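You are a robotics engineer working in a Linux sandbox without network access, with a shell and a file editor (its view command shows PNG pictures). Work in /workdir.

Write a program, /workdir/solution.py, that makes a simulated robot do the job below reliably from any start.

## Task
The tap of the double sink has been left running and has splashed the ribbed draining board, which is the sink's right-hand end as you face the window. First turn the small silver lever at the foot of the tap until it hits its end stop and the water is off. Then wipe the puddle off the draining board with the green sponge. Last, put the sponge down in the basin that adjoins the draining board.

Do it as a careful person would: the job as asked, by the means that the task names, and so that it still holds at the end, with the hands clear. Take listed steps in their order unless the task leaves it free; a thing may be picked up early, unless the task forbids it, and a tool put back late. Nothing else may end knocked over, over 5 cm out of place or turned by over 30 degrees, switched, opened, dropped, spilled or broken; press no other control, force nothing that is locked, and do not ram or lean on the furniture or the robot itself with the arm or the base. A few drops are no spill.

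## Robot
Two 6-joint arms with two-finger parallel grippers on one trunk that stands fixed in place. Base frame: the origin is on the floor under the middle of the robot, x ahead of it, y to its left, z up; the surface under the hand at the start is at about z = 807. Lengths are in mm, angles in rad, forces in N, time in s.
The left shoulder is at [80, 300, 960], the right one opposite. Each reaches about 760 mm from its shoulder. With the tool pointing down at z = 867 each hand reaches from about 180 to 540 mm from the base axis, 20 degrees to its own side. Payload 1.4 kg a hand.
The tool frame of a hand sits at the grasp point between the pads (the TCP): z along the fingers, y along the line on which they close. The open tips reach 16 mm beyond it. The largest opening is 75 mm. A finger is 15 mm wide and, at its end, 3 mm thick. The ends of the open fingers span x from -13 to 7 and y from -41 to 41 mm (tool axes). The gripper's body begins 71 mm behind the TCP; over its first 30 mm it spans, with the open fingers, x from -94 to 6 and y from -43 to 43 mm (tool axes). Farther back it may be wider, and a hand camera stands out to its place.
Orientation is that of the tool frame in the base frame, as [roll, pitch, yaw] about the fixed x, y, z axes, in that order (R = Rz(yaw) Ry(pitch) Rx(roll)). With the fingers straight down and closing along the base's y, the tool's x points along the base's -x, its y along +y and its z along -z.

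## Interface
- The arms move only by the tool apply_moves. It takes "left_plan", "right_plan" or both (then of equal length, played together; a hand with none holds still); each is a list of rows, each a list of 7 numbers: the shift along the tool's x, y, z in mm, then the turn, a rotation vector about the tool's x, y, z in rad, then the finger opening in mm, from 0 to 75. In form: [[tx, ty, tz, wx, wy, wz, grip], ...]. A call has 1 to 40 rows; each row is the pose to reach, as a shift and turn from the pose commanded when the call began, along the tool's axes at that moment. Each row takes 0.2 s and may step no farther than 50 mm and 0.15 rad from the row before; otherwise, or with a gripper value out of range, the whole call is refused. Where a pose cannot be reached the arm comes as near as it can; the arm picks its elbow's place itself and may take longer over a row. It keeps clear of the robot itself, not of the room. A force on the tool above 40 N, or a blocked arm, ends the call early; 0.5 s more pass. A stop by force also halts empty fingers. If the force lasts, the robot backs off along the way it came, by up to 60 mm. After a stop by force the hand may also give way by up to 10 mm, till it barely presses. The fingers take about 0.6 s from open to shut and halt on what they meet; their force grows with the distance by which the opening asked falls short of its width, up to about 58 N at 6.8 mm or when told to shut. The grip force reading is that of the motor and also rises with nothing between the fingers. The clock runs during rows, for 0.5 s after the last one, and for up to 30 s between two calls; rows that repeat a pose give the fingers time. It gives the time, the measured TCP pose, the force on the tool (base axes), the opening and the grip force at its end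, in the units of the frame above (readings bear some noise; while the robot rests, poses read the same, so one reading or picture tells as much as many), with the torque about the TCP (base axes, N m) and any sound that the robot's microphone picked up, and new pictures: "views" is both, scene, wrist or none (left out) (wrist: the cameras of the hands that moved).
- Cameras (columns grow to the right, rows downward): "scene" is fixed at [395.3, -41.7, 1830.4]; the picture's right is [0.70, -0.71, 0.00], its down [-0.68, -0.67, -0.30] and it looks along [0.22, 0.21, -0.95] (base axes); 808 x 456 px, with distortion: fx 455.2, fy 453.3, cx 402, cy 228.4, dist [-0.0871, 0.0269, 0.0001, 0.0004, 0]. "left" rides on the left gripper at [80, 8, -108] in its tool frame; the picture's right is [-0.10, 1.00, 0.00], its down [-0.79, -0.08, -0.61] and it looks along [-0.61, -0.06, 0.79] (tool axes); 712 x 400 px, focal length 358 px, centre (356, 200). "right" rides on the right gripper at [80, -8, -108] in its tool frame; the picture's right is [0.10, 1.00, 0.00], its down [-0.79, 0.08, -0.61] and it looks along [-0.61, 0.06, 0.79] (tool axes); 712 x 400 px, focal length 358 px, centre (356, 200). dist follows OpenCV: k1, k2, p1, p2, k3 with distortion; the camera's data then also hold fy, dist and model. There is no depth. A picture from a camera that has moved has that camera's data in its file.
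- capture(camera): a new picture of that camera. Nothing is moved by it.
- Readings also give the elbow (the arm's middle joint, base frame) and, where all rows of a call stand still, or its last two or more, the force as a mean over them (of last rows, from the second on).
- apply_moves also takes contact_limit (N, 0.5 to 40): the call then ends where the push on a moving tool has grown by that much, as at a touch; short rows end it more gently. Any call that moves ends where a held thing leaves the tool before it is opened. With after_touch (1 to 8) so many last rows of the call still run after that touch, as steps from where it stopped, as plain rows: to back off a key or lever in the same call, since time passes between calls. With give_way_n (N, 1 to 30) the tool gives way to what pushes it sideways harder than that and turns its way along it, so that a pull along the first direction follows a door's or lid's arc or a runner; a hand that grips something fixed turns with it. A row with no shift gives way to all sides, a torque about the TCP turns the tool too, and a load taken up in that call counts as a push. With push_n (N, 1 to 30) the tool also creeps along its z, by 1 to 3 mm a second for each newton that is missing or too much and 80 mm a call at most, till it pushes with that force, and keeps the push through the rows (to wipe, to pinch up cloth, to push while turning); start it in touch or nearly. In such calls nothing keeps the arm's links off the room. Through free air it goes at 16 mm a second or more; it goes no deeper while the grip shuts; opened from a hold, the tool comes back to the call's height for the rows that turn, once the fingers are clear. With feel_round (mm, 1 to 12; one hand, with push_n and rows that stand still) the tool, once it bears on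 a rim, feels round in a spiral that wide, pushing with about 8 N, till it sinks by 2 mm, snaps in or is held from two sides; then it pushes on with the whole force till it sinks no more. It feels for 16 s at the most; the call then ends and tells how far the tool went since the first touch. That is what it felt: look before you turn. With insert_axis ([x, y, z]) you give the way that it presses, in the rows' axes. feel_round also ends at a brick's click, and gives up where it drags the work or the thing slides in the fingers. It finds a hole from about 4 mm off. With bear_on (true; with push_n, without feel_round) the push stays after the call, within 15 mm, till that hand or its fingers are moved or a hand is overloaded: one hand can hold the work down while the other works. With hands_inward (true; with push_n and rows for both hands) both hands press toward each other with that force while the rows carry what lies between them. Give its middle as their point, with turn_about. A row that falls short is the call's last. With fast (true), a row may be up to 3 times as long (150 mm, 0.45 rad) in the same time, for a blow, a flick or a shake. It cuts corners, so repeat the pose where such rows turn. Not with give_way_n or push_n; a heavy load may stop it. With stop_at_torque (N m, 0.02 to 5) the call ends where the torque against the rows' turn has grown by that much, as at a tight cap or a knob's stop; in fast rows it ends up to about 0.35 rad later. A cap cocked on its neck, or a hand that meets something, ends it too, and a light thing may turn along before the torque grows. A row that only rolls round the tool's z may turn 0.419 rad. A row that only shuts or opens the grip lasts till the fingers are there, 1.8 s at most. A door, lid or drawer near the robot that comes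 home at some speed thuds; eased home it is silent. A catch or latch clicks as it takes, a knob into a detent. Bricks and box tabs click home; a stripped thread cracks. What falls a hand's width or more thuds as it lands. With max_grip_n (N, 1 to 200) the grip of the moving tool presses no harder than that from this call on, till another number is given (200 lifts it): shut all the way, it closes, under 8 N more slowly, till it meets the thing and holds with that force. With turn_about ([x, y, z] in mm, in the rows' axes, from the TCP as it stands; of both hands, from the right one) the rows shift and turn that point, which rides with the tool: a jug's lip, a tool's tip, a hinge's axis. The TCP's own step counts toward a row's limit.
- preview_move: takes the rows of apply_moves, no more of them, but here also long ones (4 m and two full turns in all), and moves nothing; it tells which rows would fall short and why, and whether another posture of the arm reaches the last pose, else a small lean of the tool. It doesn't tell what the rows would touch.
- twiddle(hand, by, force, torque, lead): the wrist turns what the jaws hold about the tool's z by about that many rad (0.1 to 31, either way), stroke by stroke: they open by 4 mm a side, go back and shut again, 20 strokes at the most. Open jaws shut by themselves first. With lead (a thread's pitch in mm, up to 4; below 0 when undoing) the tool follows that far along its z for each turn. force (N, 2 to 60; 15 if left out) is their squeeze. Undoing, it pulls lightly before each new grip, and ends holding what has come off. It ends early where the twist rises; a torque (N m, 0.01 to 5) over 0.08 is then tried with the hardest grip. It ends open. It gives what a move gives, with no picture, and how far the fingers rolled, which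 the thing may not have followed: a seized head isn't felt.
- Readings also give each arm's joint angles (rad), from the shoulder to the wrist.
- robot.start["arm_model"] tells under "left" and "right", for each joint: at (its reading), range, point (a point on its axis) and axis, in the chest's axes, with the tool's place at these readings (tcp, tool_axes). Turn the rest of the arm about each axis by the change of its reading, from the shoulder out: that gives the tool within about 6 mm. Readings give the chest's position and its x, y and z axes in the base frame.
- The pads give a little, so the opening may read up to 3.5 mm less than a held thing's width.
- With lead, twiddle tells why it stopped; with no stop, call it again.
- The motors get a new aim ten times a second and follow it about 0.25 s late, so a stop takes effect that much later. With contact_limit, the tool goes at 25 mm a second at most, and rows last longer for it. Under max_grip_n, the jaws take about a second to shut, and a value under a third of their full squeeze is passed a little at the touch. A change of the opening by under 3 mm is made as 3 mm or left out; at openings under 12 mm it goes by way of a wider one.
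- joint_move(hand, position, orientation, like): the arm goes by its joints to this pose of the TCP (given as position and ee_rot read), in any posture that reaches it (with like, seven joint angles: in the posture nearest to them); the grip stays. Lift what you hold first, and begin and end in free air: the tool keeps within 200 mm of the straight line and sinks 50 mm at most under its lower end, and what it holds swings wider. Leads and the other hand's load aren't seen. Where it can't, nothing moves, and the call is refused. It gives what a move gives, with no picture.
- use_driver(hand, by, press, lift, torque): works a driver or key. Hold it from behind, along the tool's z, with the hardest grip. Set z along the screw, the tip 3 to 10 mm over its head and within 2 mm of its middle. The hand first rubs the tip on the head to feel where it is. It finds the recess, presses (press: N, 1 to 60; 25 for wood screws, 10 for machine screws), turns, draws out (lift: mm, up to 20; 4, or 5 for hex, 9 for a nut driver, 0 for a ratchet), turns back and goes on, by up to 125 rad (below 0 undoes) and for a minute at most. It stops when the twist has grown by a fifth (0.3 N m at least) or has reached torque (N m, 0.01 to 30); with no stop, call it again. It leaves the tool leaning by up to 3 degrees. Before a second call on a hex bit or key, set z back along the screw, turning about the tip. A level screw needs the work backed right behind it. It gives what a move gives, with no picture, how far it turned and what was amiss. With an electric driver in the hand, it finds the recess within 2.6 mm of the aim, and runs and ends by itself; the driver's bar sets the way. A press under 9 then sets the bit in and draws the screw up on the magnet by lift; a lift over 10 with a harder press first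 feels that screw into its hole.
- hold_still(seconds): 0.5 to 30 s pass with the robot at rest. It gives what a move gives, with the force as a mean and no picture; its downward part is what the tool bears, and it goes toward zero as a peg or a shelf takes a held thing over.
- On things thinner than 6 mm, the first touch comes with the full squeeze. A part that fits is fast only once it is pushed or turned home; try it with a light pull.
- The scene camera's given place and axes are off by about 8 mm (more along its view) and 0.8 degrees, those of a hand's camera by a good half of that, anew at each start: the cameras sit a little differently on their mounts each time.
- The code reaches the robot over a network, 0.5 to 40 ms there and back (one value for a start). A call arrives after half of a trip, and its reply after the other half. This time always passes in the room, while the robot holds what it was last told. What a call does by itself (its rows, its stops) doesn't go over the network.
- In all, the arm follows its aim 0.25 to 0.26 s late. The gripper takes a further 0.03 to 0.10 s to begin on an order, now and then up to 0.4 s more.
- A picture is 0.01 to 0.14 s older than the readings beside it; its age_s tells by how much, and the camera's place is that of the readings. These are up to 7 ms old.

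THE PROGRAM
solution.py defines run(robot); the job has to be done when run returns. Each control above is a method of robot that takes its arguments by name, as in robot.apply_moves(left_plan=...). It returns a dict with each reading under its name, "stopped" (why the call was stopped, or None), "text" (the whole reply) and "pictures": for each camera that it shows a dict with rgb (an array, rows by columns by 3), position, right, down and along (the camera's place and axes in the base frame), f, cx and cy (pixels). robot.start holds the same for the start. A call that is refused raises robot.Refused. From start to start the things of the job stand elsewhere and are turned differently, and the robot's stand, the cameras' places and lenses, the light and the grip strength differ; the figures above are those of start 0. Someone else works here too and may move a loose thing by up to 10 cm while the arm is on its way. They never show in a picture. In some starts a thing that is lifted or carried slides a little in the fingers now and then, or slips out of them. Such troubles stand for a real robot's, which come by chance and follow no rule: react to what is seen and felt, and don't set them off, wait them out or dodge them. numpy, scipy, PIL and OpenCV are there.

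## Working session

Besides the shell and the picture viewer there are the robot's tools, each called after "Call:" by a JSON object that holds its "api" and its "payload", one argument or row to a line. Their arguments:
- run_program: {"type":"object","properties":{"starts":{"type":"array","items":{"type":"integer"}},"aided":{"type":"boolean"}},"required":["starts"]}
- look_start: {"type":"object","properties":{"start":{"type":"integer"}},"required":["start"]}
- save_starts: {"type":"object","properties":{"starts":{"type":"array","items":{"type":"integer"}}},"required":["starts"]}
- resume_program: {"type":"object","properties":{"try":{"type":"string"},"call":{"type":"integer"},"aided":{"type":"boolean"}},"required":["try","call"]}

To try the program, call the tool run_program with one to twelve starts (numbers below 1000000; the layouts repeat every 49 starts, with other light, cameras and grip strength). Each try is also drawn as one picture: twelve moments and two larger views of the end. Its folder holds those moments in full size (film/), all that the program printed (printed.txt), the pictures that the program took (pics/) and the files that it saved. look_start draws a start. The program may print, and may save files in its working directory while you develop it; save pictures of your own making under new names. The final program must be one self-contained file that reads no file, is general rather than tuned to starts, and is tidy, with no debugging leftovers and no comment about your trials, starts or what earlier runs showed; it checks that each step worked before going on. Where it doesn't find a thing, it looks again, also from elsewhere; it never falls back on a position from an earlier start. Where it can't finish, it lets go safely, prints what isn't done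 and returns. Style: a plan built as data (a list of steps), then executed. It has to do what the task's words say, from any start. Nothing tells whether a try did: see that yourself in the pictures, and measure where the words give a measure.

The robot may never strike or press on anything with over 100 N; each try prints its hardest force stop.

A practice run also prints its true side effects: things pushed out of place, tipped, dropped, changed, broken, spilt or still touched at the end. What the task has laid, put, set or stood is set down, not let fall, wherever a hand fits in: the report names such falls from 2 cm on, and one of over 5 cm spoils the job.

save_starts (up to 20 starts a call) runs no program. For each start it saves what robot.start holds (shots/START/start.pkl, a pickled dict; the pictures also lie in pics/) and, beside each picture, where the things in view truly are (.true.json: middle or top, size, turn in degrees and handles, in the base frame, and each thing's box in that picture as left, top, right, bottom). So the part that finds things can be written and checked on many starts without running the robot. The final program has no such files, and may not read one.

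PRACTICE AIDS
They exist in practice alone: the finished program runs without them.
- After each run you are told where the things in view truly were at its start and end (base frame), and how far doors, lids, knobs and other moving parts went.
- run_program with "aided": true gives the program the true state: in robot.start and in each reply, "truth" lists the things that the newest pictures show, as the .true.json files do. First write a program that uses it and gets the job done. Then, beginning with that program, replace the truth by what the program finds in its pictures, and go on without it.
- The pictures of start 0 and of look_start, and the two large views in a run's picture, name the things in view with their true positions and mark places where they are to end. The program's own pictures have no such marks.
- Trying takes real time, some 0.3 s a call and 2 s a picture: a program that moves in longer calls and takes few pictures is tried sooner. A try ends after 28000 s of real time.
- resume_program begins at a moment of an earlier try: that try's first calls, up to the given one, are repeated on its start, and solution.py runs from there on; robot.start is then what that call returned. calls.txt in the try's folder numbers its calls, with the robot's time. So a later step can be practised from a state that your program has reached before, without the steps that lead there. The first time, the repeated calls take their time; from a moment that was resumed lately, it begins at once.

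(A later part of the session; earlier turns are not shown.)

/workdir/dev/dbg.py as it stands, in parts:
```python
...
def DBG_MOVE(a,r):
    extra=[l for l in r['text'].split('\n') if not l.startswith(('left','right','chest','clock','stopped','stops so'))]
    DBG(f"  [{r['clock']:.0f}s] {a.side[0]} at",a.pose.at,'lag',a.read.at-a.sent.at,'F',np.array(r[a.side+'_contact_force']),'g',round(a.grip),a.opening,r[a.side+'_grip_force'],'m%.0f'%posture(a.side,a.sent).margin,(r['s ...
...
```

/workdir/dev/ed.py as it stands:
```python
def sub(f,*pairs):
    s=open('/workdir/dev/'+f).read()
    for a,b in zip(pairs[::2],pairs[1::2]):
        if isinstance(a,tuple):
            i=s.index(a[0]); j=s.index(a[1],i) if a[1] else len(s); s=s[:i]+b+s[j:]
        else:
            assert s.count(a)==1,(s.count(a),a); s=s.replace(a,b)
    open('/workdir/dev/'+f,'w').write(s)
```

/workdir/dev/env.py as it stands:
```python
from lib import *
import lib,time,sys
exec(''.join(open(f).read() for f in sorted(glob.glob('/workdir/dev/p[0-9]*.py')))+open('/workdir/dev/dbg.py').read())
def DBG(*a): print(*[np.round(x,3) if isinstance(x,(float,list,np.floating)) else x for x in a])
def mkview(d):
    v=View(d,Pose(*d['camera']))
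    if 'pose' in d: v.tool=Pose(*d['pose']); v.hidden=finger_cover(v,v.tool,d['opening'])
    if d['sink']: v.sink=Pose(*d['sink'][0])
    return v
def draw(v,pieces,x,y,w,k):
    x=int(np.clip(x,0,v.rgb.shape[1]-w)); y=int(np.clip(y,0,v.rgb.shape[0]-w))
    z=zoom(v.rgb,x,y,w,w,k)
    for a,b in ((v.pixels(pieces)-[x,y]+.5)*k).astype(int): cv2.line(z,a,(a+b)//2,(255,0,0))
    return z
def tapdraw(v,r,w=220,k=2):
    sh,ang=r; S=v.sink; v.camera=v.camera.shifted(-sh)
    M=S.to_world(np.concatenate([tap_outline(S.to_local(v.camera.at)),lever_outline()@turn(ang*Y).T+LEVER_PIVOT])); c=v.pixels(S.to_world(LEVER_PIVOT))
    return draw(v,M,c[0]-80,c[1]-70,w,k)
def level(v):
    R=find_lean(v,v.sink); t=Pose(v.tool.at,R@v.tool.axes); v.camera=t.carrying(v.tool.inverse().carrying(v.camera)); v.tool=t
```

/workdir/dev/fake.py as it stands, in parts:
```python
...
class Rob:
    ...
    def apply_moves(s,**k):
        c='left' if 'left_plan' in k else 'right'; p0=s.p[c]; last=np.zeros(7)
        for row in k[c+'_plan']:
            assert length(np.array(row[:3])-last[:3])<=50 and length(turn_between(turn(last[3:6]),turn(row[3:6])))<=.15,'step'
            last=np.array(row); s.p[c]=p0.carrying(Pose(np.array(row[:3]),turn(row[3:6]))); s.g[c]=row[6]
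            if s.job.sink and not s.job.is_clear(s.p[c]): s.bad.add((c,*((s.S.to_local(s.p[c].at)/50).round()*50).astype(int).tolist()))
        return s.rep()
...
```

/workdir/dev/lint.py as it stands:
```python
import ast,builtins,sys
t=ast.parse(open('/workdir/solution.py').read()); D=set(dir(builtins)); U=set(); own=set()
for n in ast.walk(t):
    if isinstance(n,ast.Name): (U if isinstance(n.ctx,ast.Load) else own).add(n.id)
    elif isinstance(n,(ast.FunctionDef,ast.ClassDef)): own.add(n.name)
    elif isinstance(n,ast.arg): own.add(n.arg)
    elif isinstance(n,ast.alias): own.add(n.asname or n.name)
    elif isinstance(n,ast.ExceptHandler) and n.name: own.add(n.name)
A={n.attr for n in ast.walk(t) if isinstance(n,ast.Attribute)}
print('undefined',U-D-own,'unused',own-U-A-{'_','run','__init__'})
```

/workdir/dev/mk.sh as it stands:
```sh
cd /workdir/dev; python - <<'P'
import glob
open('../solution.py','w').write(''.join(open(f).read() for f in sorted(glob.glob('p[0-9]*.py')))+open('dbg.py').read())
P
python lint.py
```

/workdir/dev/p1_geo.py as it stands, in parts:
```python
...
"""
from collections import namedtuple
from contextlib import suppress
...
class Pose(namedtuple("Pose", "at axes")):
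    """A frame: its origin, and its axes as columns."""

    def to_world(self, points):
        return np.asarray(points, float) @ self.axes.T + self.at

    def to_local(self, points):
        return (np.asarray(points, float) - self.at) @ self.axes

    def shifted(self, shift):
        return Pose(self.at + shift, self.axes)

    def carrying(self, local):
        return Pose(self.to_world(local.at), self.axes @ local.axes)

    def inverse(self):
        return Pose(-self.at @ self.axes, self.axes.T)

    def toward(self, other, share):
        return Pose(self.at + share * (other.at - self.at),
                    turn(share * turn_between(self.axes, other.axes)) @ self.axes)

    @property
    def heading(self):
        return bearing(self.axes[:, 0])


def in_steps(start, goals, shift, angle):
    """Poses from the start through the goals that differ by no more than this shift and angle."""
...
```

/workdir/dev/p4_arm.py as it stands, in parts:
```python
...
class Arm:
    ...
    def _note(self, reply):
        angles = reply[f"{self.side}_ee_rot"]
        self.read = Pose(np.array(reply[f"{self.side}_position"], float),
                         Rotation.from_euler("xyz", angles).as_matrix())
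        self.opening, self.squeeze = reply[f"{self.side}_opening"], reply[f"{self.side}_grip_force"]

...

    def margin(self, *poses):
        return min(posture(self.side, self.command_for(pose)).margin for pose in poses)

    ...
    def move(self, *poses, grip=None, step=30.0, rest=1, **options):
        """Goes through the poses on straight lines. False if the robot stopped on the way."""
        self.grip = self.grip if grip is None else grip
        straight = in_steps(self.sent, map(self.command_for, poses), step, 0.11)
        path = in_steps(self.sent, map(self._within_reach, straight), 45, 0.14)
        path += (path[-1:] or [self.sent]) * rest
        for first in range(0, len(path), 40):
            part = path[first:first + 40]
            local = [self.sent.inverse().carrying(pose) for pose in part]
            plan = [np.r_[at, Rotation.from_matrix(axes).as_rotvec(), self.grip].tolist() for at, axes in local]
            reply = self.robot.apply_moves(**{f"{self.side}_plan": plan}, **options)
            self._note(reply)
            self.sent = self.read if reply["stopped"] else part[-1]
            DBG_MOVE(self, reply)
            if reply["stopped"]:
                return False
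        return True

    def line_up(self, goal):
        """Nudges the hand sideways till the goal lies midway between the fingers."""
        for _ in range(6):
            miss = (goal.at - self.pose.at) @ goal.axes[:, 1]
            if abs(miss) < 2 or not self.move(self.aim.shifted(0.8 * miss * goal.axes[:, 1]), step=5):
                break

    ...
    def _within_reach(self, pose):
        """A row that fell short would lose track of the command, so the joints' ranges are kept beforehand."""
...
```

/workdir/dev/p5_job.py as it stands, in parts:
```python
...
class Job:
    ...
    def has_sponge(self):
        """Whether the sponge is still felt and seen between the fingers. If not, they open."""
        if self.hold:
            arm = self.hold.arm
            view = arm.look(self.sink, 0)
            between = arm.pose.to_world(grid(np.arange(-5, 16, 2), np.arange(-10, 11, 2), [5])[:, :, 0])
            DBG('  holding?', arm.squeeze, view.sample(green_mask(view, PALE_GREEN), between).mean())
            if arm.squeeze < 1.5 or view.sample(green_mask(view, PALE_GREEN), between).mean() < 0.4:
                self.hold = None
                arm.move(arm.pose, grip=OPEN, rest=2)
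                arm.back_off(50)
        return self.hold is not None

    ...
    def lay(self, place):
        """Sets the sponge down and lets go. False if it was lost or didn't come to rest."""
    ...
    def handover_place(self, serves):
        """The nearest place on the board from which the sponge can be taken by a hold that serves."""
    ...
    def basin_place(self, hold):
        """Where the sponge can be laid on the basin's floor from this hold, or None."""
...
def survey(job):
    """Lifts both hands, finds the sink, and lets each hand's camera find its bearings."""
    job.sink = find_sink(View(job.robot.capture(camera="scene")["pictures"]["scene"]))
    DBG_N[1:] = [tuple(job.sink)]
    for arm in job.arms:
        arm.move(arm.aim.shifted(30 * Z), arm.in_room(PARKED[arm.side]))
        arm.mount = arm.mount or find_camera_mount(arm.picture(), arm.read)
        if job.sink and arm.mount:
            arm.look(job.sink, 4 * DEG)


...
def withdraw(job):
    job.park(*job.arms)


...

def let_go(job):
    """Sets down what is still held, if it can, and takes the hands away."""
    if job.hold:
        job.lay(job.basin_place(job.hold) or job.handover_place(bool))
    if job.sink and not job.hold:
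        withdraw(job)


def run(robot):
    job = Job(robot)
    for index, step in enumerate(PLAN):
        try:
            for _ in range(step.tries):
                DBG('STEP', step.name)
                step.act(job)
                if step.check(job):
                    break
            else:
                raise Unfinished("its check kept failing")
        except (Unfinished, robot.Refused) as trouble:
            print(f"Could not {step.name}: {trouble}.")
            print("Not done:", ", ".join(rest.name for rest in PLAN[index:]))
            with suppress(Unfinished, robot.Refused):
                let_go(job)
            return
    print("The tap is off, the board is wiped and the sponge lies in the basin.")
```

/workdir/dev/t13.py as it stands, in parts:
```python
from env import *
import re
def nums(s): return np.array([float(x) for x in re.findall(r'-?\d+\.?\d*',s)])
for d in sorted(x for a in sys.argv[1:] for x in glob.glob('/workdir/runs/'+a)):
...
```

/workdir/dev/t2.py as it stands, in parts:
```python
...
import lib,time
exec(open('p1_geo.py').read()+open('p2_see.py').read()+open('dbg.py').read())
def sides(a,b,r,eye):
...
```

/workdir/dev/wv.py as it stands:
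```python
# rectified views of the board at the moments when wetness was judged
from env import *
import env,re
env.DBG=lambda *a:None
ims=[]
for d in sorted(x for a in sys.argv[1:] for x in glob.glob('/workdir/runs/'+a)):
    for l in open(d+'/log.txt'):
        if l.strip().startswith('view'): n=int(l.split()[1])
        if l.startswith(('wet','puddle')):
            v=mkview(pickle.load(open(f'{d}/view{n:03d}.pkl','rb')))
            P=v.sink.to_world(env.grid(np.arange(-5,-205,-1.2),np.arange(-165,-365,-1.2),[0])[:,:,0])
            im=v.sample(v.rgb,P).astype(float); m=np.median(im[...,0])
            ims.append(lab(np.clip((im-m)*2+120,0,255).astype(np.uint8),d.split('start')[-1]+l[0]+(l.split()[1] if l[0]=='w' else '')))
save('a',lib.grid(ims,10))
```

```bash
cd /workdir/dev && python - <<'P'
from ed import sub
sub('p4_arm.py',
('        path = in_steps(self.sent, map(self._within_reach, straight), 45, 0.14)','    def line_up'),
'''        path = [self._within_reach(pose) for pose in straight]
        path += (path[-1:] or [self.sent]) * rest
        while path:
            path = in_steps(self.sent, path, 45, 0.14)
            local = [self.sent.inverse().carrying(pose) for pose in path[:40]]
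            plan = [np.r_[at, Rotation.from_matrix(axes).as_rotvec(), self.grip].tolist() for at, axes in local]
            reply = self.robot.apply_moves(**{f"{self.side}_plan": plan}, **options)
            self._note(reply)
            done = len(plan)
            self.sent = self.read if reply["stopped"] else path[done - 1]
            DBG_MOVE(self, reply)
            if reply["stopped"]:
                loss = re.search(r"row (\\d+).*left the tool", reply["stopped"])
                if not (loss and self.feels_something):  # foam that eases in the grip is reported as lost too
                    return False
                done = max(int(loss[1]), 1)
            path = path[done:]
        return True

''',
'''    def margin(self, *poses):''','''    @property
    def feels_something(self):
        return self.squeeze > 1.5

    def margin(self, *poses):''')
sub('p5_job.py','if arm.squeeze < 1.5 or view','if not arm.feels_something or view')
sub('p1_geo.py','from collections import','import re\nfrom collections import')
P
sed -n '/def move/,/def line_up/p' p4_arm.py; bash mk.sh
```

```text
    def move(self, *poses, grip=None, step=30.0, rest=1, **options):
        """Goes through the poses on straight lines. False if the robot stopped on the way."""
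        self.grip = self.grip if grip is None else grip
        straight = in_steps(self.sent, map(self.command_for, poses), step, 0.11)
        path = [self._within_reach(pose) for pose in straight]
        path += (path[-1:] or [self.sent]) * rest
        while path:
            path = in_steps(self.sent, path, 45, 0.14)
            local = [self.sent.inverse().carrying(pose) for pose in path[:40]]
            plan = [np.r_[at, Rotation.from_matrix(axes).as_rotvec(), self.grip].tolist() for at, axes in local]
            reply = self.robot.apply_moves(**{f"{self.side}_plan": plan}, **options)
            self._note(reply)
            done = len(plan)
            self.sent = self.read if reply["stopped"] else path[done - 1]
            DBG_MOVE(self, reply)
            if reply["stopped"]:
                loss = re.search(r"row (\d+).*left the tool", reply["stopped"])
                if not (loss and self.feels_something):  # foam that eases in the grip is reported as lost too
                    return False
                done = max(int(loss[1]), 1)
            path = path[done:]
        return True

    def line_up(self, goal):
undefined set() unused set()
```

```bash
cd /workdir/dev && python - <<'P'
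from ed import sub
sub('p5_job.py',
('def let_go(job):','def run(robot):'),
'''def let_go(job):
    """Sets down what is still held, in the basin or else on the board, and takes the hands away."""
    if job.hold and job.basin_place(job.hold):
        job.lay(job.basin_place(job.hold))
    if job.hold:
        job.lay(job.handover_place(bool))
    if job.sink:
        withdraw(job)


''',
'DBG_N[1:] = [tuple(job.sink)]','DBG_N[1:] = [tuple(job.sink or ())]')
P
bash mk.sh
```

```text
undefined set() unused set()
```

Call:
{"api": "run_program", "payload": {
  "starts": [1011,1019,1020,1021,1022,1023,1024,1025,1026,1027,1028,1029]
}}

```text
start 1011: the program ran to its end; ended at 173 s after 114 calls; force stops 0; side effects: none; picture: runs/023_start1011/film.png
truly, at the start (base frame, mm): tap lever middle [832.0, 305.0, 892.0], turned to 50.0 degrees (shut 0.0, open 50.0); sponge middle [629.0, -107.0, 848.0]; right sink top [588.0, 198.0, 667.0], turned -177.0 degrees; swivel spout middle [761.0, 337.0, 1082.0], turned to 0.0 degrees (shut -50.0, open 30.0)
truly, at the end (base frame, mm): tap lever middle [826.0, 305.0, 877.0], turned to -0.0 degrees (shut 0.0, open 50.0); sponge middle [651.0, 163.0, 683.0]; right sink top [588.0, 198.0, 667.0], turned -177.0 degrees; swivel spout middle [761.0, 337.0, 1082.0], turned to -0.0 degrees (shut -50.0, open 30.0)
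truly, parts that move: tap lever turns from 0 (shut) to 50 (open) degrees: 50 at the start, -0 to 50 on the way, -0 at the end; swivel spout turns from -50 (shut) to 30 (open) degrees: 0 at the start, 0 to 0 on the way, -0 at the end
The tap is off, the board is wiped and the sponge lies in the basin.

start 1019: the program ran to its end; ended at 145 s after 100 calls; force stops 0; side effects: none; picture: runs/023_start1019/film.png
truly, at the start (base frame, mm): tap lever middle [829.0, 283.0, 892.0], turned to 50.0 degrees (shut 0.0, open 50.0); sponge middle [473.0, -170.0, 849.0]; right sink top [574.0, 203.0, 668.0], turned 177.0 degrees; swivel spout middle [762.0, 322.0, 1083.0], turned to 0.0 degrees (shut -50.0, open 30.0)
truly, at the end (base frame, mm): tap lever middle [822.0, 283.0, 877.0], turned to -0.0 degrees (shut 0.0, open 50.0); sponge middle [634.0, 162.0, 684.0]; right sink top [574.0, 203.0, 668.0], turned 177.0 degrees; swivel spout middle [762.0, 322.0, 1083.0], turned to -0.0 degrees (shut -50.0, open 30.0)
truly, parts that move: tap lever turns from 0 (shut) to 50 (open) degrees: 50 at the start, -0 to 50 on the way, -0 at the end; swivel spout turns from -50 (shut) to 30 (open) degrees: 0 at the start, 0 to 0 on the way, -0 at the end
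The tap is off, the board is wiped and the sponge lies in the basin.

start 1020: the program ran to its end; ended at 174 s after 119 calls; force stops 0; side effects: none; picture: runs/023_start1020/film.png
truly, at the start (base frame, mm): tap lever middle [840.0, 428.0, 909.0], turned to 50.0 degrees (shut 0.0, open 50.0); sponge middle [699.0, 1.0, 865.0]; right sink top [593.0, 326.0, 684.0], turned -178.0 degrees
truly, at the end (base frame, mm): tap lever middle [833.0, 428.0, 894.0], turned to -0.0 degrees (shut 0.0, open 50.0); sponge middle [655.0, 291.0, 700.0]; right sink top [593.0, 326.0, 684.0], turned -178.0 degrees
truly, parts that move: tap lever turns from 0 (shut) to 50 (open) degrees: 50 at the start, -0 to 50 on the way, -0 at the end; swivel spout turns from -50 (shut) to 30 (open) degrees: 0 at the start, 0 to 0 on the way, -0 at the end
The tap is off, the board is wiped and the sponge lies in the basin.

start 1021: the program ran to its end; ended at 203 s after 135 calls; force stops 0; side effects: none; picture: runs/023_start1021/film.png
truly, at the start (base frame, mm): tap lever middle [773.0, 242.0, 894.0], turned to 50.0 degrees (shut 0.0, open 50.0); sponge middle [588.0, -227.0, 851.0]; right sink top [515.0, 171.0, 670.0], turned 175.0 degrees; swivel spout middle [707.0, 284.0, 1085.0], turned to 0.0 degrees (shut -50.0, open 30.0); soap bar middle [775.0, 129.0, 847.0], turned 180.0 degrees; soap dish middle [775.0, 129.0, 843.0], turned 175.0 degrees
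truly, at the end (base frame, mm): tap lever middle [766.0, 243.0, 879.0], turned to -0.0 degrees (shut 0.0, open 50.0); sponge middle [568.0, 130.0, 686.0]; right sink top [515.0, 171.0, 670.0], turned 175.0 degrees; swivel spout middle [707.0, 284.0, 1085.0], turned to 0.0 degrees (shut -50.0, open 30.0)
truly, parts that move: tap lever turns from 0 (shut) to 50 (open) degrees: 50 at the start, -0 to 50 on the way, -0 at the end; swivel spout turns from -50 (shut) to 30 (open) degrees: 0 at the start, 0 to 0 on the way, 0 at the end
The tap is off, the board is wiped and the sponge lies in the basin.

start 1022: the program ran to its end; ended at 140 s after 92 calls; force stops 0; side effects: none; picture: runs/023_start1022/film.png
truly, at the start (base frame, mm): tap lever middle [752.0, 278.0, 890.0], turned to 50.0 degrees (shut 0.0, open 50.0); sponge middle [598.0, -193.0, 847.0]; right sink top [512.0, 159.0, 666.0], turned -175.0 degrees; swivel spout middle [679.0, 306.0, 1081.0], turned to 0.0 degrees (shut -50.0, open 30.0)
truly, at the end (base frame, mm): tap lever middle [745.0, 277.0, 876.0], turned to -0.0 degrees (shut 0.0, open 50.0); sponge middle [543.0, 147.0, 682.0]; right sink top [512.0, 159.0, 666.0], turned -175.0 degrees; swivel spout middle [679.0, 306.0, 1081.0], turned to -0.0 degrees (shut -50.0, open 30.0)
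truly, parts that move: tap lever turns from 0 (shut) to 50 (open) degrees: 50 at the start, -0 to 50 on the way, -0 at the end; swivel spout turns from -50 (shut) to 30 (open) degrees: 0 at the start, 0 to 0 on the way, -0 at the end
The tap is off, the board is wiped and the sponge lies in the basin.

start 1023: the program ran to its end; ended at 174 s after 120 calls; force stops 0; side effects: none; picture: runs/023_start1023/film.png
truly, at the start (base frame, mm): tap lever middle [822.0, 260.0, 897.0], turned to 50.0 degrees (shut 0.0, open 50.0); sponge middle [581.0, -185.0, 854.0]; right sink top [570.0, 170.0, 673.0], turned 179.0 degrees; swivel spout middle [753.0, 296.0, 1088.0], turned to 0.0 degrees (shut -50.0, open 30.0)
truly, at the end (base frame, mm): tap lever middle [815.0, 260.0, 883.0], turned to -0.0 degrees (shut 0.0, open 50.0); sponge middle [620.0, 129.0, 689.0]; right sink top [570.0, 170.0, 673.0], turned 179.0 degrees; swivel spout middle [753.0, 296.0, 1088.0], turned to -0.0 degrees (shut -50.0, open 30.0)
truly, parts that move: tap lever turns from 0 (shut) to 50 (open) degrees: 50 at the start, -0 to 50 on the way, -0 at the end; swivel spout turns from -50 (shut) to 30 (open) degrees: 0 at the start, 0 to 0 on the way, -0 at the end
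The tap is off, the board is wiped and the sponge lies in the basin.

start 1024: the program ran to its end; ended at 170 s after 116 calls; force stops 0; side effects: none; picture: runs/023_start1024/film.png
truly, at the start (base frame, mm): tap lever middle [802.0, 504.0, 905.0], turned to 50.0 degrees (shut 0.0, open 50.0); sponge middle [732.0, 162.0, 861.0]; right sink top [566.0, 380.0, 680.0], turned -173.0 degrees; soap bar middle [828.0, 394.0, 858.0], turned -168.0 degrees; soap dish middle [828.0, 394.0, 853.0], turned -173.0 degrees
truly, at the end (base frame, mm): tap lever middle [795.0, 503.0, 890.0], turned to -0.0 degrees (shut 0.0, open 50.0); sponge middle [628.0, 349.0, 696.0]; right sink top [566.0, 380.0, 680.0], turned -173.0 degrees; swivel spout middle [729.0, 530.0, 1095.0], turned to -0.0 degrees (shut -50.0, open 30.0)
truly, parts that move: tap lever turns from 0 (shut) to 50 (open) degrees: 50 at the start, -0 to 50 on the way, -0 at the end; swivel spout turns from -50 (shut) to 30 (open) degrees: 0 at the start, 0 to 0 on the way, -0 at the end
The tap is off, the board is wiped and the sponge lies in the basin.

start 1025: the program ran to its end; ended at 141 s after 94 calls; force stops 0; side effects: none; picture: runs/023_start1025/film.png
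truly, at the start (base frame, mm): tap lever middle [779.0, 257.0, 891.0], turned to 50.0 degrees (shut 0.0, open 50.0); sponge middle [635.0, -62.0, 847.0]; right sink top [533.0, 153.0, 666.0], turned -178.0 degrees; swivel spout middle [708.0, 290.0, 1081.0], turned to 0.0 degrees (shut -50.0, open 30.0); soap bar middle [796.0, 145.0, 844.0], turned -173.0 degrees; soap dish middle [796.0, 145.0, 839.0], turned -178.0 degrees
truly, at the end (base frame, mm): tap lever middle [772.0, 257.0, 876.0], turned to -0.0 degrees (shut 0.0, open 50.0); sponge middle [502.0, 160.0, 682.0]; right sink top [533.0, 153.0, 666.0], turned -178.0 degrees; swivel spout middle [708.0, 290.0, 1081.0], turned to -0.0 degrees (shut -50.0, open 30.0)
truly, parts that move: tap lever turns from 0 (shut) to 50 (open) degrees: 50 at the start, -0 to 50 on the way, -0 at the end; swivel spout turns from -50 (shut) to 30 (open) degrees: 0 at the start, 0 to 0 on the way, -0 at the end
The tap is off, the board is wiped and the sponge lies in the basin.

start 1026: the program ran to its end; ended at 192 s after 133 calls; force stops 0; side effects: none; picture: runs/023_start1026/film.png
truly, at the start (base frame, mm): tap lever middle [830.0, 186.0, 890.0], turned to 50.0 degrees (shut 0.0, open 50.0); sponge middle [561.0, -236.0, 846.0]; right sink top [576.0, 103.0, 665.0], turned 177.0 degrees; swivel spout middle [762.0, 224.0, 1081.0], turned to 0.0 degrees (shut -50.0, open 30.0)
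truly, at the end (base frame, mm): tap lever middle [823.0, 186.0, 875.0], turned to -0.0 degrees (shut 0.0, open 50.0); sponge middle [571.0, 101.0, 681.0]; right sink top [576.0, 103.0, 665.0], turned 177.0 degrees; swivel spout middle [762.0, 224.0, 1081.0], turned to -0.0 degrees (shut -50.0, open 30.0)
truly, parts that move: tap lever turns from 0 (shut) to 50 (open) degrees: 50 at the start, -0 to 50 on the way, -0 at the end; swivel spout turns from -50 (shut) to 30 (open) degrees: 0 at the start, 0 to 0 on the way, -0 at the end
The tap is off, the board is wiped and the sponge lies in the basin.

start 1027: the program ran to its end; ended at 175 s after 114 calls; force stops 0; side effects: none; picture: runs/023_start1027/film.png
truly, at the start (base frame, mm): tap lever middle [791.0, 161.0, 896.0], turned to 50.0 degrees (shut 0.0, open 50.0); sponge middle [556.0, -181.0, 853.0]; right sink top [544.0, 60.0, 671.0], turned -178.0 degrees; cutlery pot middle [553.0, 658.0, 909.0], turned -170.0 degrees; swivel spout middle [721.0, 195.0, 1087.0], turned to 0.0 degrees (shut -50.0, open 30.0); dish rack middle [507.0, 717.0, 887.0], turned -178.0 degrees
truly, at the end (base frame, mm): tap lever middle [784.0, 161.0, 881.0], turned to -0.0 degrees (shut 0.0, open 50.0); sponge middle [551.0, 11.0, 688.0]; right sink top [544.0, 60.0, 671.0], turned -178.0 degrees; cutlery pot middle [553.0, 658.0, 909.0], turned -170.0 degrees; swivel spout middle [721.0, 195.0, 1087.0], turned to -0.0 degrees (shut -50.0, open 30.0); dish rack middle [507.0, 717.0, 887.0], turned -178.0 degrees
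truly, parts that move: tap lever turns from 0 (shut) to 50 (open) degrees: 50 at the start, -0 to 50 on the way, -0 at the end; swivel spout turns from -50 (shut) to 30 (open) degrees: 0 at the start, 0 to 0 on the way, -0 at the end
The tap is off, the board is wiped and the sponge lies in the basin.

start 1028: the program ran to its end; ended at 167 s after 114 calls; force stops 0; side effects: none; picture: runs/023_start1028/film.png
truly, at the start (base frame, mm): tap lever middle [728.0, 381.0, 897.0], turned to 50.0 degrees (shut 0.0, open 50.0); sponge middle [526.0, -136.0, 853.0]; right sink top [492.0, 256.0, 672.0], turned -173.0 degrees; swivel spout middle [655.0, 407.0, 1088.0], turned to 0.0 degrees (shut -50.0, open 30.0); soap bar middle [754.0, 271.0, 850.0], turned -168.0 degrees; soap dish middle [754.0, 271.0, 845.0], turned -173.0 degrees
truly, at the end (base frame, mm): tap lever middle [721.0, 380.0, 882.0], turned to -0.0 degrees (shut 0.0, open 50.0); sponge middle [555.0, 224.0, 688.0]; right sink top [492.0, 256.0, 672.0], turned -173.0 degrees; swivel spout middle [655.0, 407.0, 1088.0], turned to -0.0 degrees (shut -50.0, open 30.0)
truly, parts that move: tap lever turns from 0 (shut) to 50 (open) degrees: 50 at the start, -0 to 50 on the way, -0 at the end; swivel spout turns from -50 (shut) to 30 (open) degrees: 0 at the start, 0 to 0 on the way, -0 at the end
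The tap is off, the board is wiped and the sponge lies in the basin.

start 1029: the program ran to its end; ended at 172 s after 113 calls; force stops 0; side effects: none; picture: runs/023_start1029/film.png
truly, at the start (base frame, mm): tap lever middle [839.0, 414.0, 908.0], turned to 50.0 degrees (shut 0.0, open 50.0); sponge middle [700.0, 68.0, 865.0]; right sink top [592.0, 310.0, 684.0], turned -178.0 degrees; swivel spout middle [768.0, 446.0, 1099.0], turned to 0.0 degrees (shut -50.0, open 30.0)
truly, at the end (base frame, mm): tap lever middle [832.0, 413.0, 893.0], turned to -0.0 degrees (shut 0.0, open 50.0); sponge middle [655.0, 276.0, 700.0]; right sink top [592.0, 310.0, 684.0], turned -178.0 degrees
truly, parts that move: tap lever turns from 0 (shut) to 50 (open) degrees: 50 at the start, -0 to 50 on the way, -0 at the end; swivel spout turns from -50 (shut) to 30 (open) degrees: 0 at the start, 0 to 0 on the way, -0 at the end
The tap is off, the board is wiped and the sponge lies in the basin.
```

```bash
cd /workdir/dev && python wv.py '023*' && W=800 python sm.py '023*' | sed 's/the held thing left the tool; the comman[a-z]*/LEFT/g'
```

```text
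== 1011 tap 12,17,-8,50,.38; tap -10,-1,-1,50,.42; lever n14 f4 a1; stream-0.023; pud -108,-252,46,.14; spo 25,-304,18,127,.98; DRAGr -70,27,0,48; v9:-3,-1,6,.68,.98; v10:2,0,-3,-0,.99; spo -46,-277,18,-57,.97; TAKEl 44,-19; v13:-4,8,6,.11,.96; v14:0,-0,-1,.17,.97; wet 0,0,0; LAYl 50,-40,-150,-13; spo 61,-36,-147,-13,.97
== 1019 tap 0,-6,-12,50,.42; tap 1,1,0,51,.41; lever n19 f4 a-1; stream-0.018; pud -106,-256,46,.12; spo -79,-378,18,156,.91; TAKEl 44,24; v9:-12,4,7,.00,.97; v10:2,-0,-1,-0,.96; wet 0,0,0; LAYl 50,-40,-150,-13; spo 62,-36,-147,-13,.93
== 1020 tap 15,4,10,49,.40; tap -8,0,-2,50,.40; lever n18 f4 a0; stream-0.018; pud -106,-256,46,.13; spo 96,-327,18,-50,.96; DRAGl -75,7,0,55; v9:-2,7,10,.36,.96; v10:4,0,-3,-0,.97; spo 15,-307,18,137,.96; TAKEl 44,-17; v13:-7,-0,-1,.86,.96; v14:0,-2,-2,-1,.96; wet 0,0,.00; LAYl 50,-40,-150,-1; spo 60,-36,-147,-1,.97
== 1021 tap 31,9,9,49,.37; tap -2,0,-2,50,.39; lever n13 f5 a0; stream-0.02; pud -102,-256,46,.13; spo 111,-391,18,-65,.95; DRAGr -66,-35,0,48; v9:-32,2,8,.54,.98; spo 111,-391,18,-65,.95; DRAGr -33,-37,0,48; v11:0,0,2,-0,.98; v12:2,-0,-3,.69,.99; spo 75,-435,18,115,.94; TAKEr 30,-69; v15:-1,17,2,1,.98; v16:3,-4,-4,-0,.97; wet 0,0,0; LAYr -108,-338,18,77; spo -109,-323,18,78,.94; TAKEl 30,-49; v28:-4,9,8,-0,.97; v29:-0,-0,-2,-0,.97; LAYl 50,-40,-150,-18; spo 56,-38,-147,-17,.98
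== 1022 tap 8,-4,-11,50,.38; tap -9,-3,-2,50,.38; lever n13 f5 a0; stream-0.021; pud -106,-254,46,.13; spo 50,-355,19,72,.93; TAKEr 44,61; v9:-15,-0,5,.23,.97; v10:-2,1,-1,.54,.96; wet 0,0,0; LAYr 20,-10,-150,44; spo 29,-13,-147,44,.94
== 1023 tap 7,-9,18,48,.41; tap -1,2,-2,50,.43; lever n15 f5 a0; stream-0.017; pud -102,-252,46,.14; spo 21,-353,18,157,.98; TAKEr 30,-35; v9:12,1,3,.22,.97; v10:2,-2,-1,-0,.97; wet 0,0,.08; LAYr -108,-338,18,-32; spo -112,-337,18,-31,.96; TAKEl 38,19; v22:-12,5,10,-0,.98; v23:2,-1,-1,-0,.96; LAYl 50,-40,-150,-17; spo 50,-38,-147,-16,.93
== 1024 tap 18,-12,-10,50,.41; tap -6,1,1,49,.42; lever n14 f5 a1; stream-0.021; pud -106,-256,42,.12; spo 139,-237,18,-13,.96; DRAGl -74,-11,0,55; v9:-2,3,5,.65,.98; v10:0,2,1,.02,.98; spo 61,-232,18,-12,.95; TAKEl 38,1; v13:-6,-3,-1,.86,.97; v14:1,-1,-1,.01,.97; ![85s] l LEFT; wet 0,0,.14; LAYl 50,-40,-150,5; spo 60,-38,-147,-176,.95
== 1025 tap -19,-16,-3,50,.45; tap -2,0,-2,50,.43; lever n14 f4 a-0; stream-0.017; pud -106,-264,46,.12; spo 91,-228,19,17,.94; TAKEr 38,-4; v9:-11,6,6,-0,.97; v10:0,1,-2,-0,.97; ![60s] r LEFT; wet 0,0,0; LAYr -40,-10,-150,47; ![130s] r LEFT; spo -30,1,-147,46,.95
== 1026 tap -15,-14,-7,49,0; tap -2,0,-3,50,.39; lever n14 f4 a-0; stream-0.022; pud -106,-256,46,.11; spo 2,-341,19,92,.93; DRAGr -74,-9,0,48; v9:5,-2,5,-0,.98; v10:2,-2,-1,-0,.98; spo -77,-359,18,-91,.95; TAKEr 30,84; v13:4,-3,1,-0,.97; v14:0,2,-2,.54,.97; wet 0,0,0; LAYr -108,-338,18,9; spo -99,-343,18,8,.96; TAKEr 38,.12; v26:-9,6,2,.64,.97; v27:-1,0,-2,-0,.96; LAYr -10,-10,-150,39; spo -6,-4,-147,39,.94
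== 1027 tap -3,-3,9,49,.43; tap -0,1,-0,50,.43; lever n13 f4 a-0; stream-0.017; pud -106,-252,46,.12; spo 5,-239,18,-76,.95; DRAGr -122,-29,0,48; v9:-10,-1,6,-0,.98; v10:-0,1,-2,-0,.98; spo -122,-270,18,102,.95; TAKEr 30,89; v13:9,-3,1,-1,.97; v14:-1,3,-3,.39,.97; wet 0,0,0; LAYr -10,-40,-150,33; spo 6,-48,-147,34,.97
== 1028 tap 25,16,8,49,.36; tap 1,-2,-1,51,.40; lever n14 f5 a0; stream-0.026; pud -108,-252,46,.14; spo -12,-392,18,-88,.94; DRAGl -37,34,0,48; v9:-7,5,11,.32,.97; v10:2,1,1,.59,.97; spo -44,-348,18,-85,.93; TAKEl 38,-43; v13:0,4,-2,-0,.99; v14:-0,-5,-2,-0,.96; wet 0,0,.00; LAYl 50,-40,-150,-9; spo 59,-38,-147,-8,.95
== 1029 tap -22,-33,3,49,.44; tap 0,4,0,50,.43; lever n14 f5 a-0; stream-0.023; pud -104,-258,46,.10; pud -100,-258,50,.16; spo 98,-245,18,-15,.96; DRAGl -50,1,0,48; v10:-2,4,8,.70,.99; v11:2,1,-0,-0,.98; spo 56,-234,18,-13,.98; TAKEl 38,8; v14:-9,-1,0,.27,.99; v15:5,-1,-1,-0,.97; wet 0,0,.38; LAYl 50,-40,-150,-3; spo 61,-32,-147,-2,.97
```

View /workdir/v/a.png

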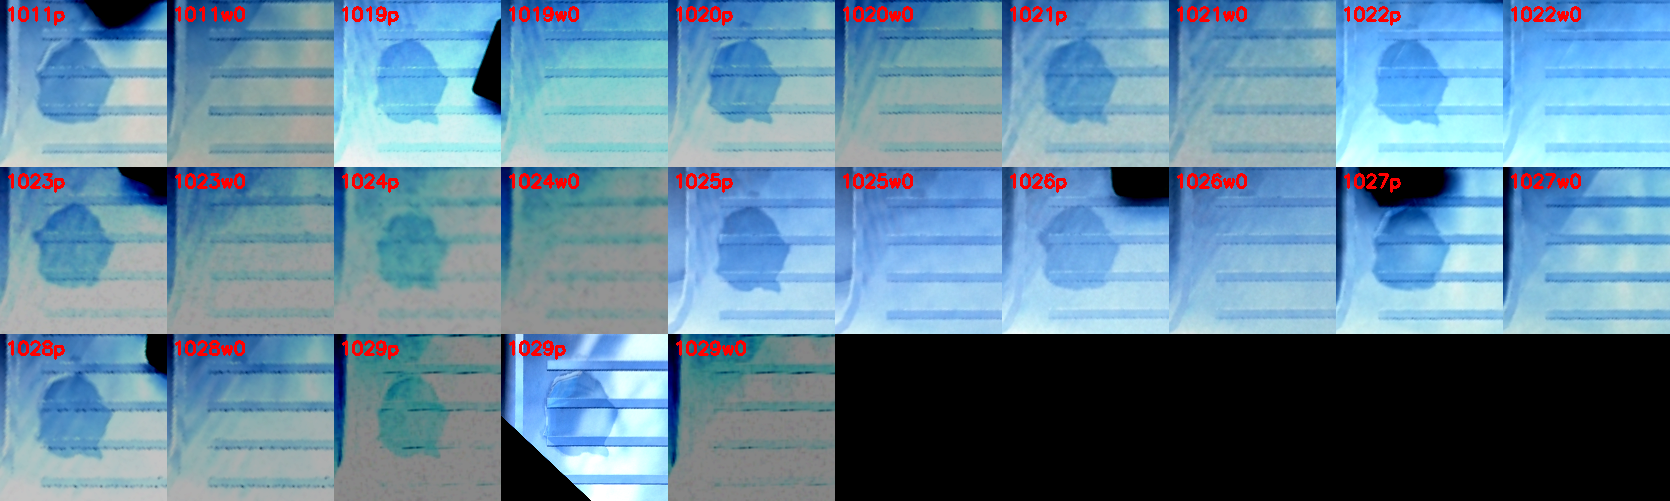

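Call:
{"api": "run_program", "payload": {
  "starts": [1030,1031,1032,1033,1034,1035,1036,1037,1038,1039,1040,1041]
}}

```text
start 1030: the program ran to its end; ended at 208 s after 144 calls; force stops 0; side effects: none; picture: runs/024_start1030/film.png
truly, at the start (base frame, mm): tap lever middle [835.0, 302.0, 909.0], turned to 50.0 degrees (shut 0.0, open 50.0); sponge middle [691.0, -37.0, 865.0]; right sink top [598.0, 178.0, 684.0], turned -173.0 degrees; curtain ring middle [400.0, -311.0, 768.0], slid to -0.0 (shut 0.0, open 5.0); curtain ring middle [382.0, -160.0, 768.0], slid to 0.0 (shut 0.0, open 158.0); swivel spout middle [761.0, 328.0, 1099.0], turned to 0.0 degrees (shut -50.0, open 30.0)
truly, at the end (base frame, mm): tap lever middle [828.0, 301.0, 894.0], turned to -0.0 degrees (shut 0.0, open 50.0); sponge middle [651.0, 145.0, 700.0]; right sink top [598.0, 178.0, 684.0], turned -173.0 degrees; swivel spout middle [761.0, 328.0, 1099.0], turned to -0.0 degrees (shut -50.0, open 30.0)
truly, parts that move: tap lever turns from 0 (shut) to 50 (open) degrees: 50 at the start, -0 to 50 on the way, -0 at the end; curtain ring slides from 0 (shut) to 5 (open) mm: -0 at the start, -0 to -0 on the way, -0 at the end; curtain ring slides from 0 (shut) to 158 (open) mm: 0 at the start, 0 to 0 on the way, 0 at the end; swivel spout turns from -50 (shut) to 30 (open) degrees: 0 at the start, 0 to 0 on the way, -0 at the end
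The tap is off, the board is wiped and the sponge lies in the basin.

start 1031: the program ran to its end; ended at 179 s after 122 calls; force stops 0; side effects: none; picture: runs/024_start1031/film.png
truly, at the start (base frame, mm): tap lever middle [838.0, 176.0, 896.0], turned to 50.0 degrees (shut 0.0, open 50.0); sponge middle [672.0, -167.0, 853.0]; right sink top [580.0, 107.0, 671.0], turned 174.0 degrees; swivel spout middle [772.0, 218.0, 1087.0], turned to 0.0 degrees (shut -50.0, open 30.0)
truly, at the end (base frame, mm): tap lever middle [831.0, 177.0, 881.0], turned to -0.0 degrees (shut 0.0, open 50.0); sponge middle [633.0, 62.0, 688.0]; right sink top [580.0, 107.0, 671.0], turned 174.0 degrees
truly, parts that move: tap lever turns from 0 (shut) to 50 (open) degrees: 50 at the start, -0 to 50 on the way, -0 at the end; swivel spout turns from -50 (shut) to 30 (open) degrees: 0 at the start, 0 to 0 on the way, -0 at the end
The tap is off, the board is wiped and the sponge lies in the basin.

start 1032: the program ran to its end; ended at 146 s after 97 calls; force stops 0; side effects: none; picture: runs/024_start1032/film.png
truly, at the start (base frame, mm): tap lever middle [821.0, 184.0, 903.0], turned to 50.0 degrees (shut 0.0, open 50.0); sponge middle [478.0, -270.0, 859.0]; right sink top [566.0, 104.0, 678.0], turned 176.0 degrees; swivel spout middle [753.0, 223.0, 1094.0], turned to 0.0 degrees (shut -50.0, open 30.0)
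truly, at the end (base frame, mm): tap lever middle [814.0, 184.0, 888.0], turned to -0.0 degrees (shut 0.0, open 50.0); sponge middle [555.0, 107.0, 694.0]; right sink top [566.0, 104.0, 678.0], turned 176.0 degrees; swivel spout middle [753.0, 223.0, 1094.0], turned to -0.0 degrees (shut -50.0, open 30.0)
truly, parts that move: tap lever turns from 0 (shut) to 50 (open) degrees: 50 at the start, -0 to 50 on the way, -0 at the end; swivel spout turns from -50 (shut) to 30 (open) degrees: 0 at the start, 0 to 0 on the way, -0 at the end
The tap is off, the board is wiped and the sponge lies in the basin.

start 1033: the program ran to its end; ended at 193 s after 134 calls; force stops 0; side effects: none; picture: runs/024_start1033/film.png
truly, at the start (base frame, mm): tap lever middle [793.0, 305.0, 894.0], turned to 50.0 degrees (shut 0.0, open 50.0); sponge middle [650.0, -61.0, 851.0]; right sink top [553.0, 188.0, 670.0], turned -175.0 degrees; swivel spout middle [720.0, 334.0, 1085.0], turned to 0.0 degrees (shut -50.0, open 30.0); soap bar middle [815.0, 194.0, 847.0], turned -170.0 degrees; soap dish middle [815.0, 194.0, 843.0], turned -175.0 degrees
truly, at the end (base frame, mm): tap lever middle [786.0, 305.0, 879.0], turned to -0.0 degrees (shut 0.0, open 50.0); sponge middle [614.0, 156.0, 686.0]; right sink top [553.0, 188.0, 670.0], turned -175.0 degrees; swivel spout middle [720.0, 334.0, 1085.0], turned to -0.0 degrees (shut -50.0, open 30.0)
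truly, parts that move: tap lever turns from 0 (shut) to 50 (open) degrees: 50 at the start, -0 to 50 on the way, -0 at the end; swivel spout turns from -50 (shut) to 30 (open) degrees: 0 at the start, 0 to 0 on the way, -0 at the end
The tap is off, the board is wiped and the sponge lies in the basin.

start 1034: the program ran to its end; ended at 213 s after 140 calls; force stops 0; side effects: none; picture: runs/024_start1034/film.png
truly, at the start (base frame, mm): tap lever middle [814.0, 295.0, 909.0], turned to 50.0 degrees (shut 0.0, open 50.0); sponge middle [536.0, -207.0, 866.0]; right sink top [560.0, 213.0, 684.0], turned 177.0 degrees; swivel spout middle [746.0, 334.0, 1100.0], turned to 0.0 degrees (shut -50.0, open 30.0); soap bar middle [820.0, 182.0, 862.0], turned -178.0 degrees; soap dish middle [820.0, 182.0, 857.0], turned 177.0 degrees
truly, at the end (base frame, mm): tap lever middle [807.0, 296.0, 894.0], turned to -0.0 degrees (shut 0.0, open 50.0); sponge middle [607.0, 173.0, 701.0]; right sink top [560.0, 213.0, 684.0], turned 177.0 degrees; swivel spout middle [746.0, 334.0, 1100.0], turned to -0.0 degrees (shut -50.0, open 30.0)
truly, parts that move: tap lever turns from 0 (shut) to 50 (open) degrees: 50 at the start, -0 to 50 on the way, -0 at the end; swivel spout turns from -50 (shut) to 30 (open) degrees: 0 at the start, 0 to 0 on the way, -0 at the end
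The tap is off, the board is wiped and the sponge lies in the basin.

start 1035: the program ran to its end; ended at 172 s after 121 calls; force stops 0; side effects: none; picture: runs/024_start1035/film.png
truly, at the start (base frame, mm): tap lever middle [829.0, 278.0, 901.0], turned to 50.0 degrees (shut 0.0, open 50.0); sponge middle [608.0, -185.0, 857.0]; right sink top [574.0, 199.0, 676.0], turned 176.0 degrees; swivel spout middle [762.0, 317.0, 1092.0], turned to 0.0 degrees (shut -50.0, open 30.0)
truly, at the end (base frame, mm): tap lever middle [822.0, 278.0, 886.0], turned to -0.0 degrees (shut 0.0, open 50.0); sponge middle [626.0, 152.0, 692.0]; right sink top [574.0, 199.0, 676.0], turned 176.0 degrees; swivel spout middle [762.0, 317.0, 1092.0], turned to 0.0 degrees (shut -50.0, open 30.0)
truly, parts that move: tap lever turns from 0 (shut) to 50 (open) degrees: 50 at the start, -0 to 50 on the way, -0 at the end; swivel spout turns from -50 (shut) to 30 (open) degrees: 0 at the start, 0 to 0 on the way, 0 at the end
The tap is off, the board is wiped and the sponge lies in the basin.

start 1036: the program ran to its end; ended at 179 s after 125 calls; force stops 0; side effects: none; picture: runs/024_start1036/film.png
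truly, at the start (base frame, mm): tap lever middle [815.0, 335.0, 901.0], turned to 50.0 degrees (shut 0.0, open 50.0); sponge middle [634.0, -91.0, 858.0]; right sink top [570.0, 230.0, 677.0], turned -178.0 degrees; swivel spout middle [744.0, 367.0, 1092.0], turned to 0.0 degrees (shut -50.0, open 30.0); soap bar middle [832.0, 223.0, 855.0], turned -173.0 degrees; soap dish middle [832.0, 223.0, 850.0], turned -178.0 degrees
truly, at the end (base frame, mm): tap lever middle [809.0, 335.0, 887.0], turned to -0.0 degrees (shut 0.0, open 50.0); sponge middle [628.0, 185.0, 693.0]; right sink top [570.0, 230.0, 677.0], turned -178.0 degrees; swivel spout middle [744.0, 367.0, 1092.0], turned to -0.0 degrees (shut -50.0, open 30.0)
truly, parts that move: tap lever turns from 0 (shut) to 50 (open) degrees: 50 at the start, -0 to 50 on the way, -0 at the end; swivel spout turns from -50 (shut) to 30 (open) degrees: 0 at the start, 0 to 0 on the way, -0 at the end
The tap is off, the board is wiped and the sponge lies in the basin.

start 1037: the program ran to its end; ended at 186 s after 119 calls; force stops 0; side effects: none; picture: runs/024_start1037/film.png
truly, at the start (base frame, mm): tap lever middle [844.0, 356.0, 907.0], turned to 50.0 degrees (shut 0.0, open 50.0); sponge middle [608.0, -143.0, 864.0]; right sink top [588.0, 282.0, 682.0], turned 175.0 degrees; swivel spout middle [778.0, 397.0, 1098.0], turned to 0.0 degrees (shut -50.0, open 30.0)
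truly, at the end (base frame, mm): tap lever middle [838.0, 357.0, 892.0], turned to -0.0 degrees (shut 0.0, open 50.0); sponge middle [649.0, 241.0, 699.0]; right sink top [588.0, 282.0, 682.0], turned 175.0 degrees
truly, parts that move: tap lever turns from 0 (shut) to 50 (open) degrees: 50 at the start, -0 to 50 on the way, -0 at the end; swivel spout turns from -50 (shut) to 30 (open) degrees: 0 at the start, 0 to 0 on the way, -0 at the end
The tap is off, the board is wiped and the sponge lies in the basin.

start 1038: the program ran to its end; ended at 187 s after 129 calls; force stops 0; side effects: none; picture: runs/024_start1038/film.png
truly, at the start (base frame, mm): tap lever middle [810.0, 299.0, 899.0], turned to 50.0 degrees (shut 0.0, open 50.0); sponge middle [642.0, -146.0, 856.0]; right sink top [573.0, 177.0, 675.0], turned -174.0 degrees; swivel spout middle [737.0, 326.0, 1090.0], turned to 0.0 degrees (shut -50.0, open 30.0)
truly, at the end (base frame, mm): tap lever middle [804.0, 298.0, 885.0], turned to -0.0 degrees (shut 0.0, open 50.0); sponge middle [635.0, 145.0, 691.0]; right sink top [573.0, 177.0, 675.0], turned -174.0 degrees; swivel spout middle [737.0, 326.0, 1090.0], turned to -0.0 degrees (shut -50.0, open 30.0)
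truly, parts that move: tap lever turns from 0 (shut) to 50 (open) degrees: 50 at the start, -0 to 50 on the way, -0 at the end; swivel spout turns from -50 (shut) to 30 (open) degrees: 0 at the start, 0 to 0 on the way, -0 at the end
The tap is off, the board is wiped and the sponge lies in the basin.

start 1039: the program ran to its end; ended at 166 s after 109 calls; force stops 0; side effects: none; picture: runs/024_start1039/film.png
truly, at the start (base frame, mm): tap lever middle [815.0, 195.0, 908.0], turned to 50.0 degrees (shut 0.0, open 50.0); sponge middle [674.0, -181.0, 865.0]; right sink top [570.0, 87.0, 683.0], turned -177.0 degrees; swivel spout middle [743.0, 226.0, 1099.0], turned to 0.0 degrees (shut -50.0, open 30.0); cutlery pot middle [565.0, 685.0, 921.0], turned -169.0 degrees
truly, at the end (base frame, mm): tap lever middle [808.0, 194.0, 893.0], turned to -0.0 degrees (shut 0.0, open 50.0); sponge middle [566.0, 75.0, 700.0]; right sink top [570.0, 87.0, 683.0], turned -177.0 degrees; cutlery pot middle [565.0, 685.0, 921.0], turned -169.0 degrees; swivel spout middle [743.0, 226.0, 1099.0], turned to -0.0 degrees (shut -50.0, open 30.0)
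truly, parts that move: tap lever turns from 0 (shut) to 50 (open) degrees: 50 at the start, -0 to 50 on the way, -0 at the end; swivel spout turns from -50 (shut) to 30 (open) degrees: 0 at the start, 0 to 0 on the way, -0 at the end
The tap is off, the board is wiped and the sponge lies in the basin.

start 1040: the program ran to its end; ended at 218 s after 147 calls; force stops 0; side effects: none; picture: runs/024_start1040/film.png
truly, at the start (base frame, mm): tap lever middle [826.0, 407.0, 906.0], turned to 50.0 degrees (shut 0.0, open 50.0); sponge middle [747.0, 28.0, 862.0]; right sink top [578.0, 308.0, 681.0], turned -179.0 degrees; swivel spout middle [756.0, 441.0, 1096.0], turned to 0.0 degrees (shut -50.0, open 30.0); soap bar middle [840.0, 294.0, 859.0], turned -174.0 degrees; soap dish middle [840.0, 294.0, 854.0], turned -179.0 degrees
truly, at the end (base frame, mm): tap lever middle [819.0, 407.0, 891.0], turned to -0.0 degrees (shut 0.0, open 50.0); sponge middle [633.0, 262.0, 697.0]; right sink top [578.0, 308.0, 681.0], turned -179.0 degrees; swivel spout middle [756.0, 441.0, 1096.0], turned to -0.0 degrees (shut -50.0, open 30.0)
truly, parts that move: tap lever turns from 0 (shut) to 50 (open) degrees: 50 at the start, -0 to 50 on the way, -0 at the end; swivel spout turns from -50 (shut) to 30 (open) degrees: 0 at the start, 0 to 0 on the way, -0 at the end
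The tap is off, the board is wiped and the sponge lies in the basin.

start 1041: the program ran to its end; ended at 196 s after 134 calls; force stops 0; side effects: none; picture: runs/024_start1041/film.png
truly, at the start (base frame, mm): tap lever middle [801.0, 296.0, 908.0], turned to 50.0 degrees (shut 0.0, open 50.0); sponge middle [662.0, -68.0, 864.0]; right sink top [559.0, 182.0, 683.0], turned -176.0 degrees; swivel spout middle [728.0, 326.0, 1098.0], turned to 0.0 degrees (shut -50.0, open 30.0); soap bar middle [821.0, 185.0, 861.0], turned -171.0 degrees; soap dish middle [821.0, 185.0, 856.0], turned -176.0 degrees
truly, at the end (base frame, mm): tap lever middle [794.0, 295.0, 893.0], turned to -0.0 degrees (shut 0.0, open 50.0); sponge middle [615.0, 145.0, 699.0]; right sink top [559.0, 182.0, 683.0], turned -176.0 degrees; swivel spout middle [728.0, 326.0, 1098.0], turned to -0.0 degrees (shut -50.0, open 30.0)
truly, parts that move: tap lever turns from 0 (shut) to 50 (open) degrees: 50 at the start, -0 to 50 on the way, -0 at the end; swivel spout turns from -50 (shut) to 30 (open) degrees: 0 at the start, 0 to 0 on the way, -0 at the end
The tap is off, the board is wiped and the sponge lies in the basin.
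```

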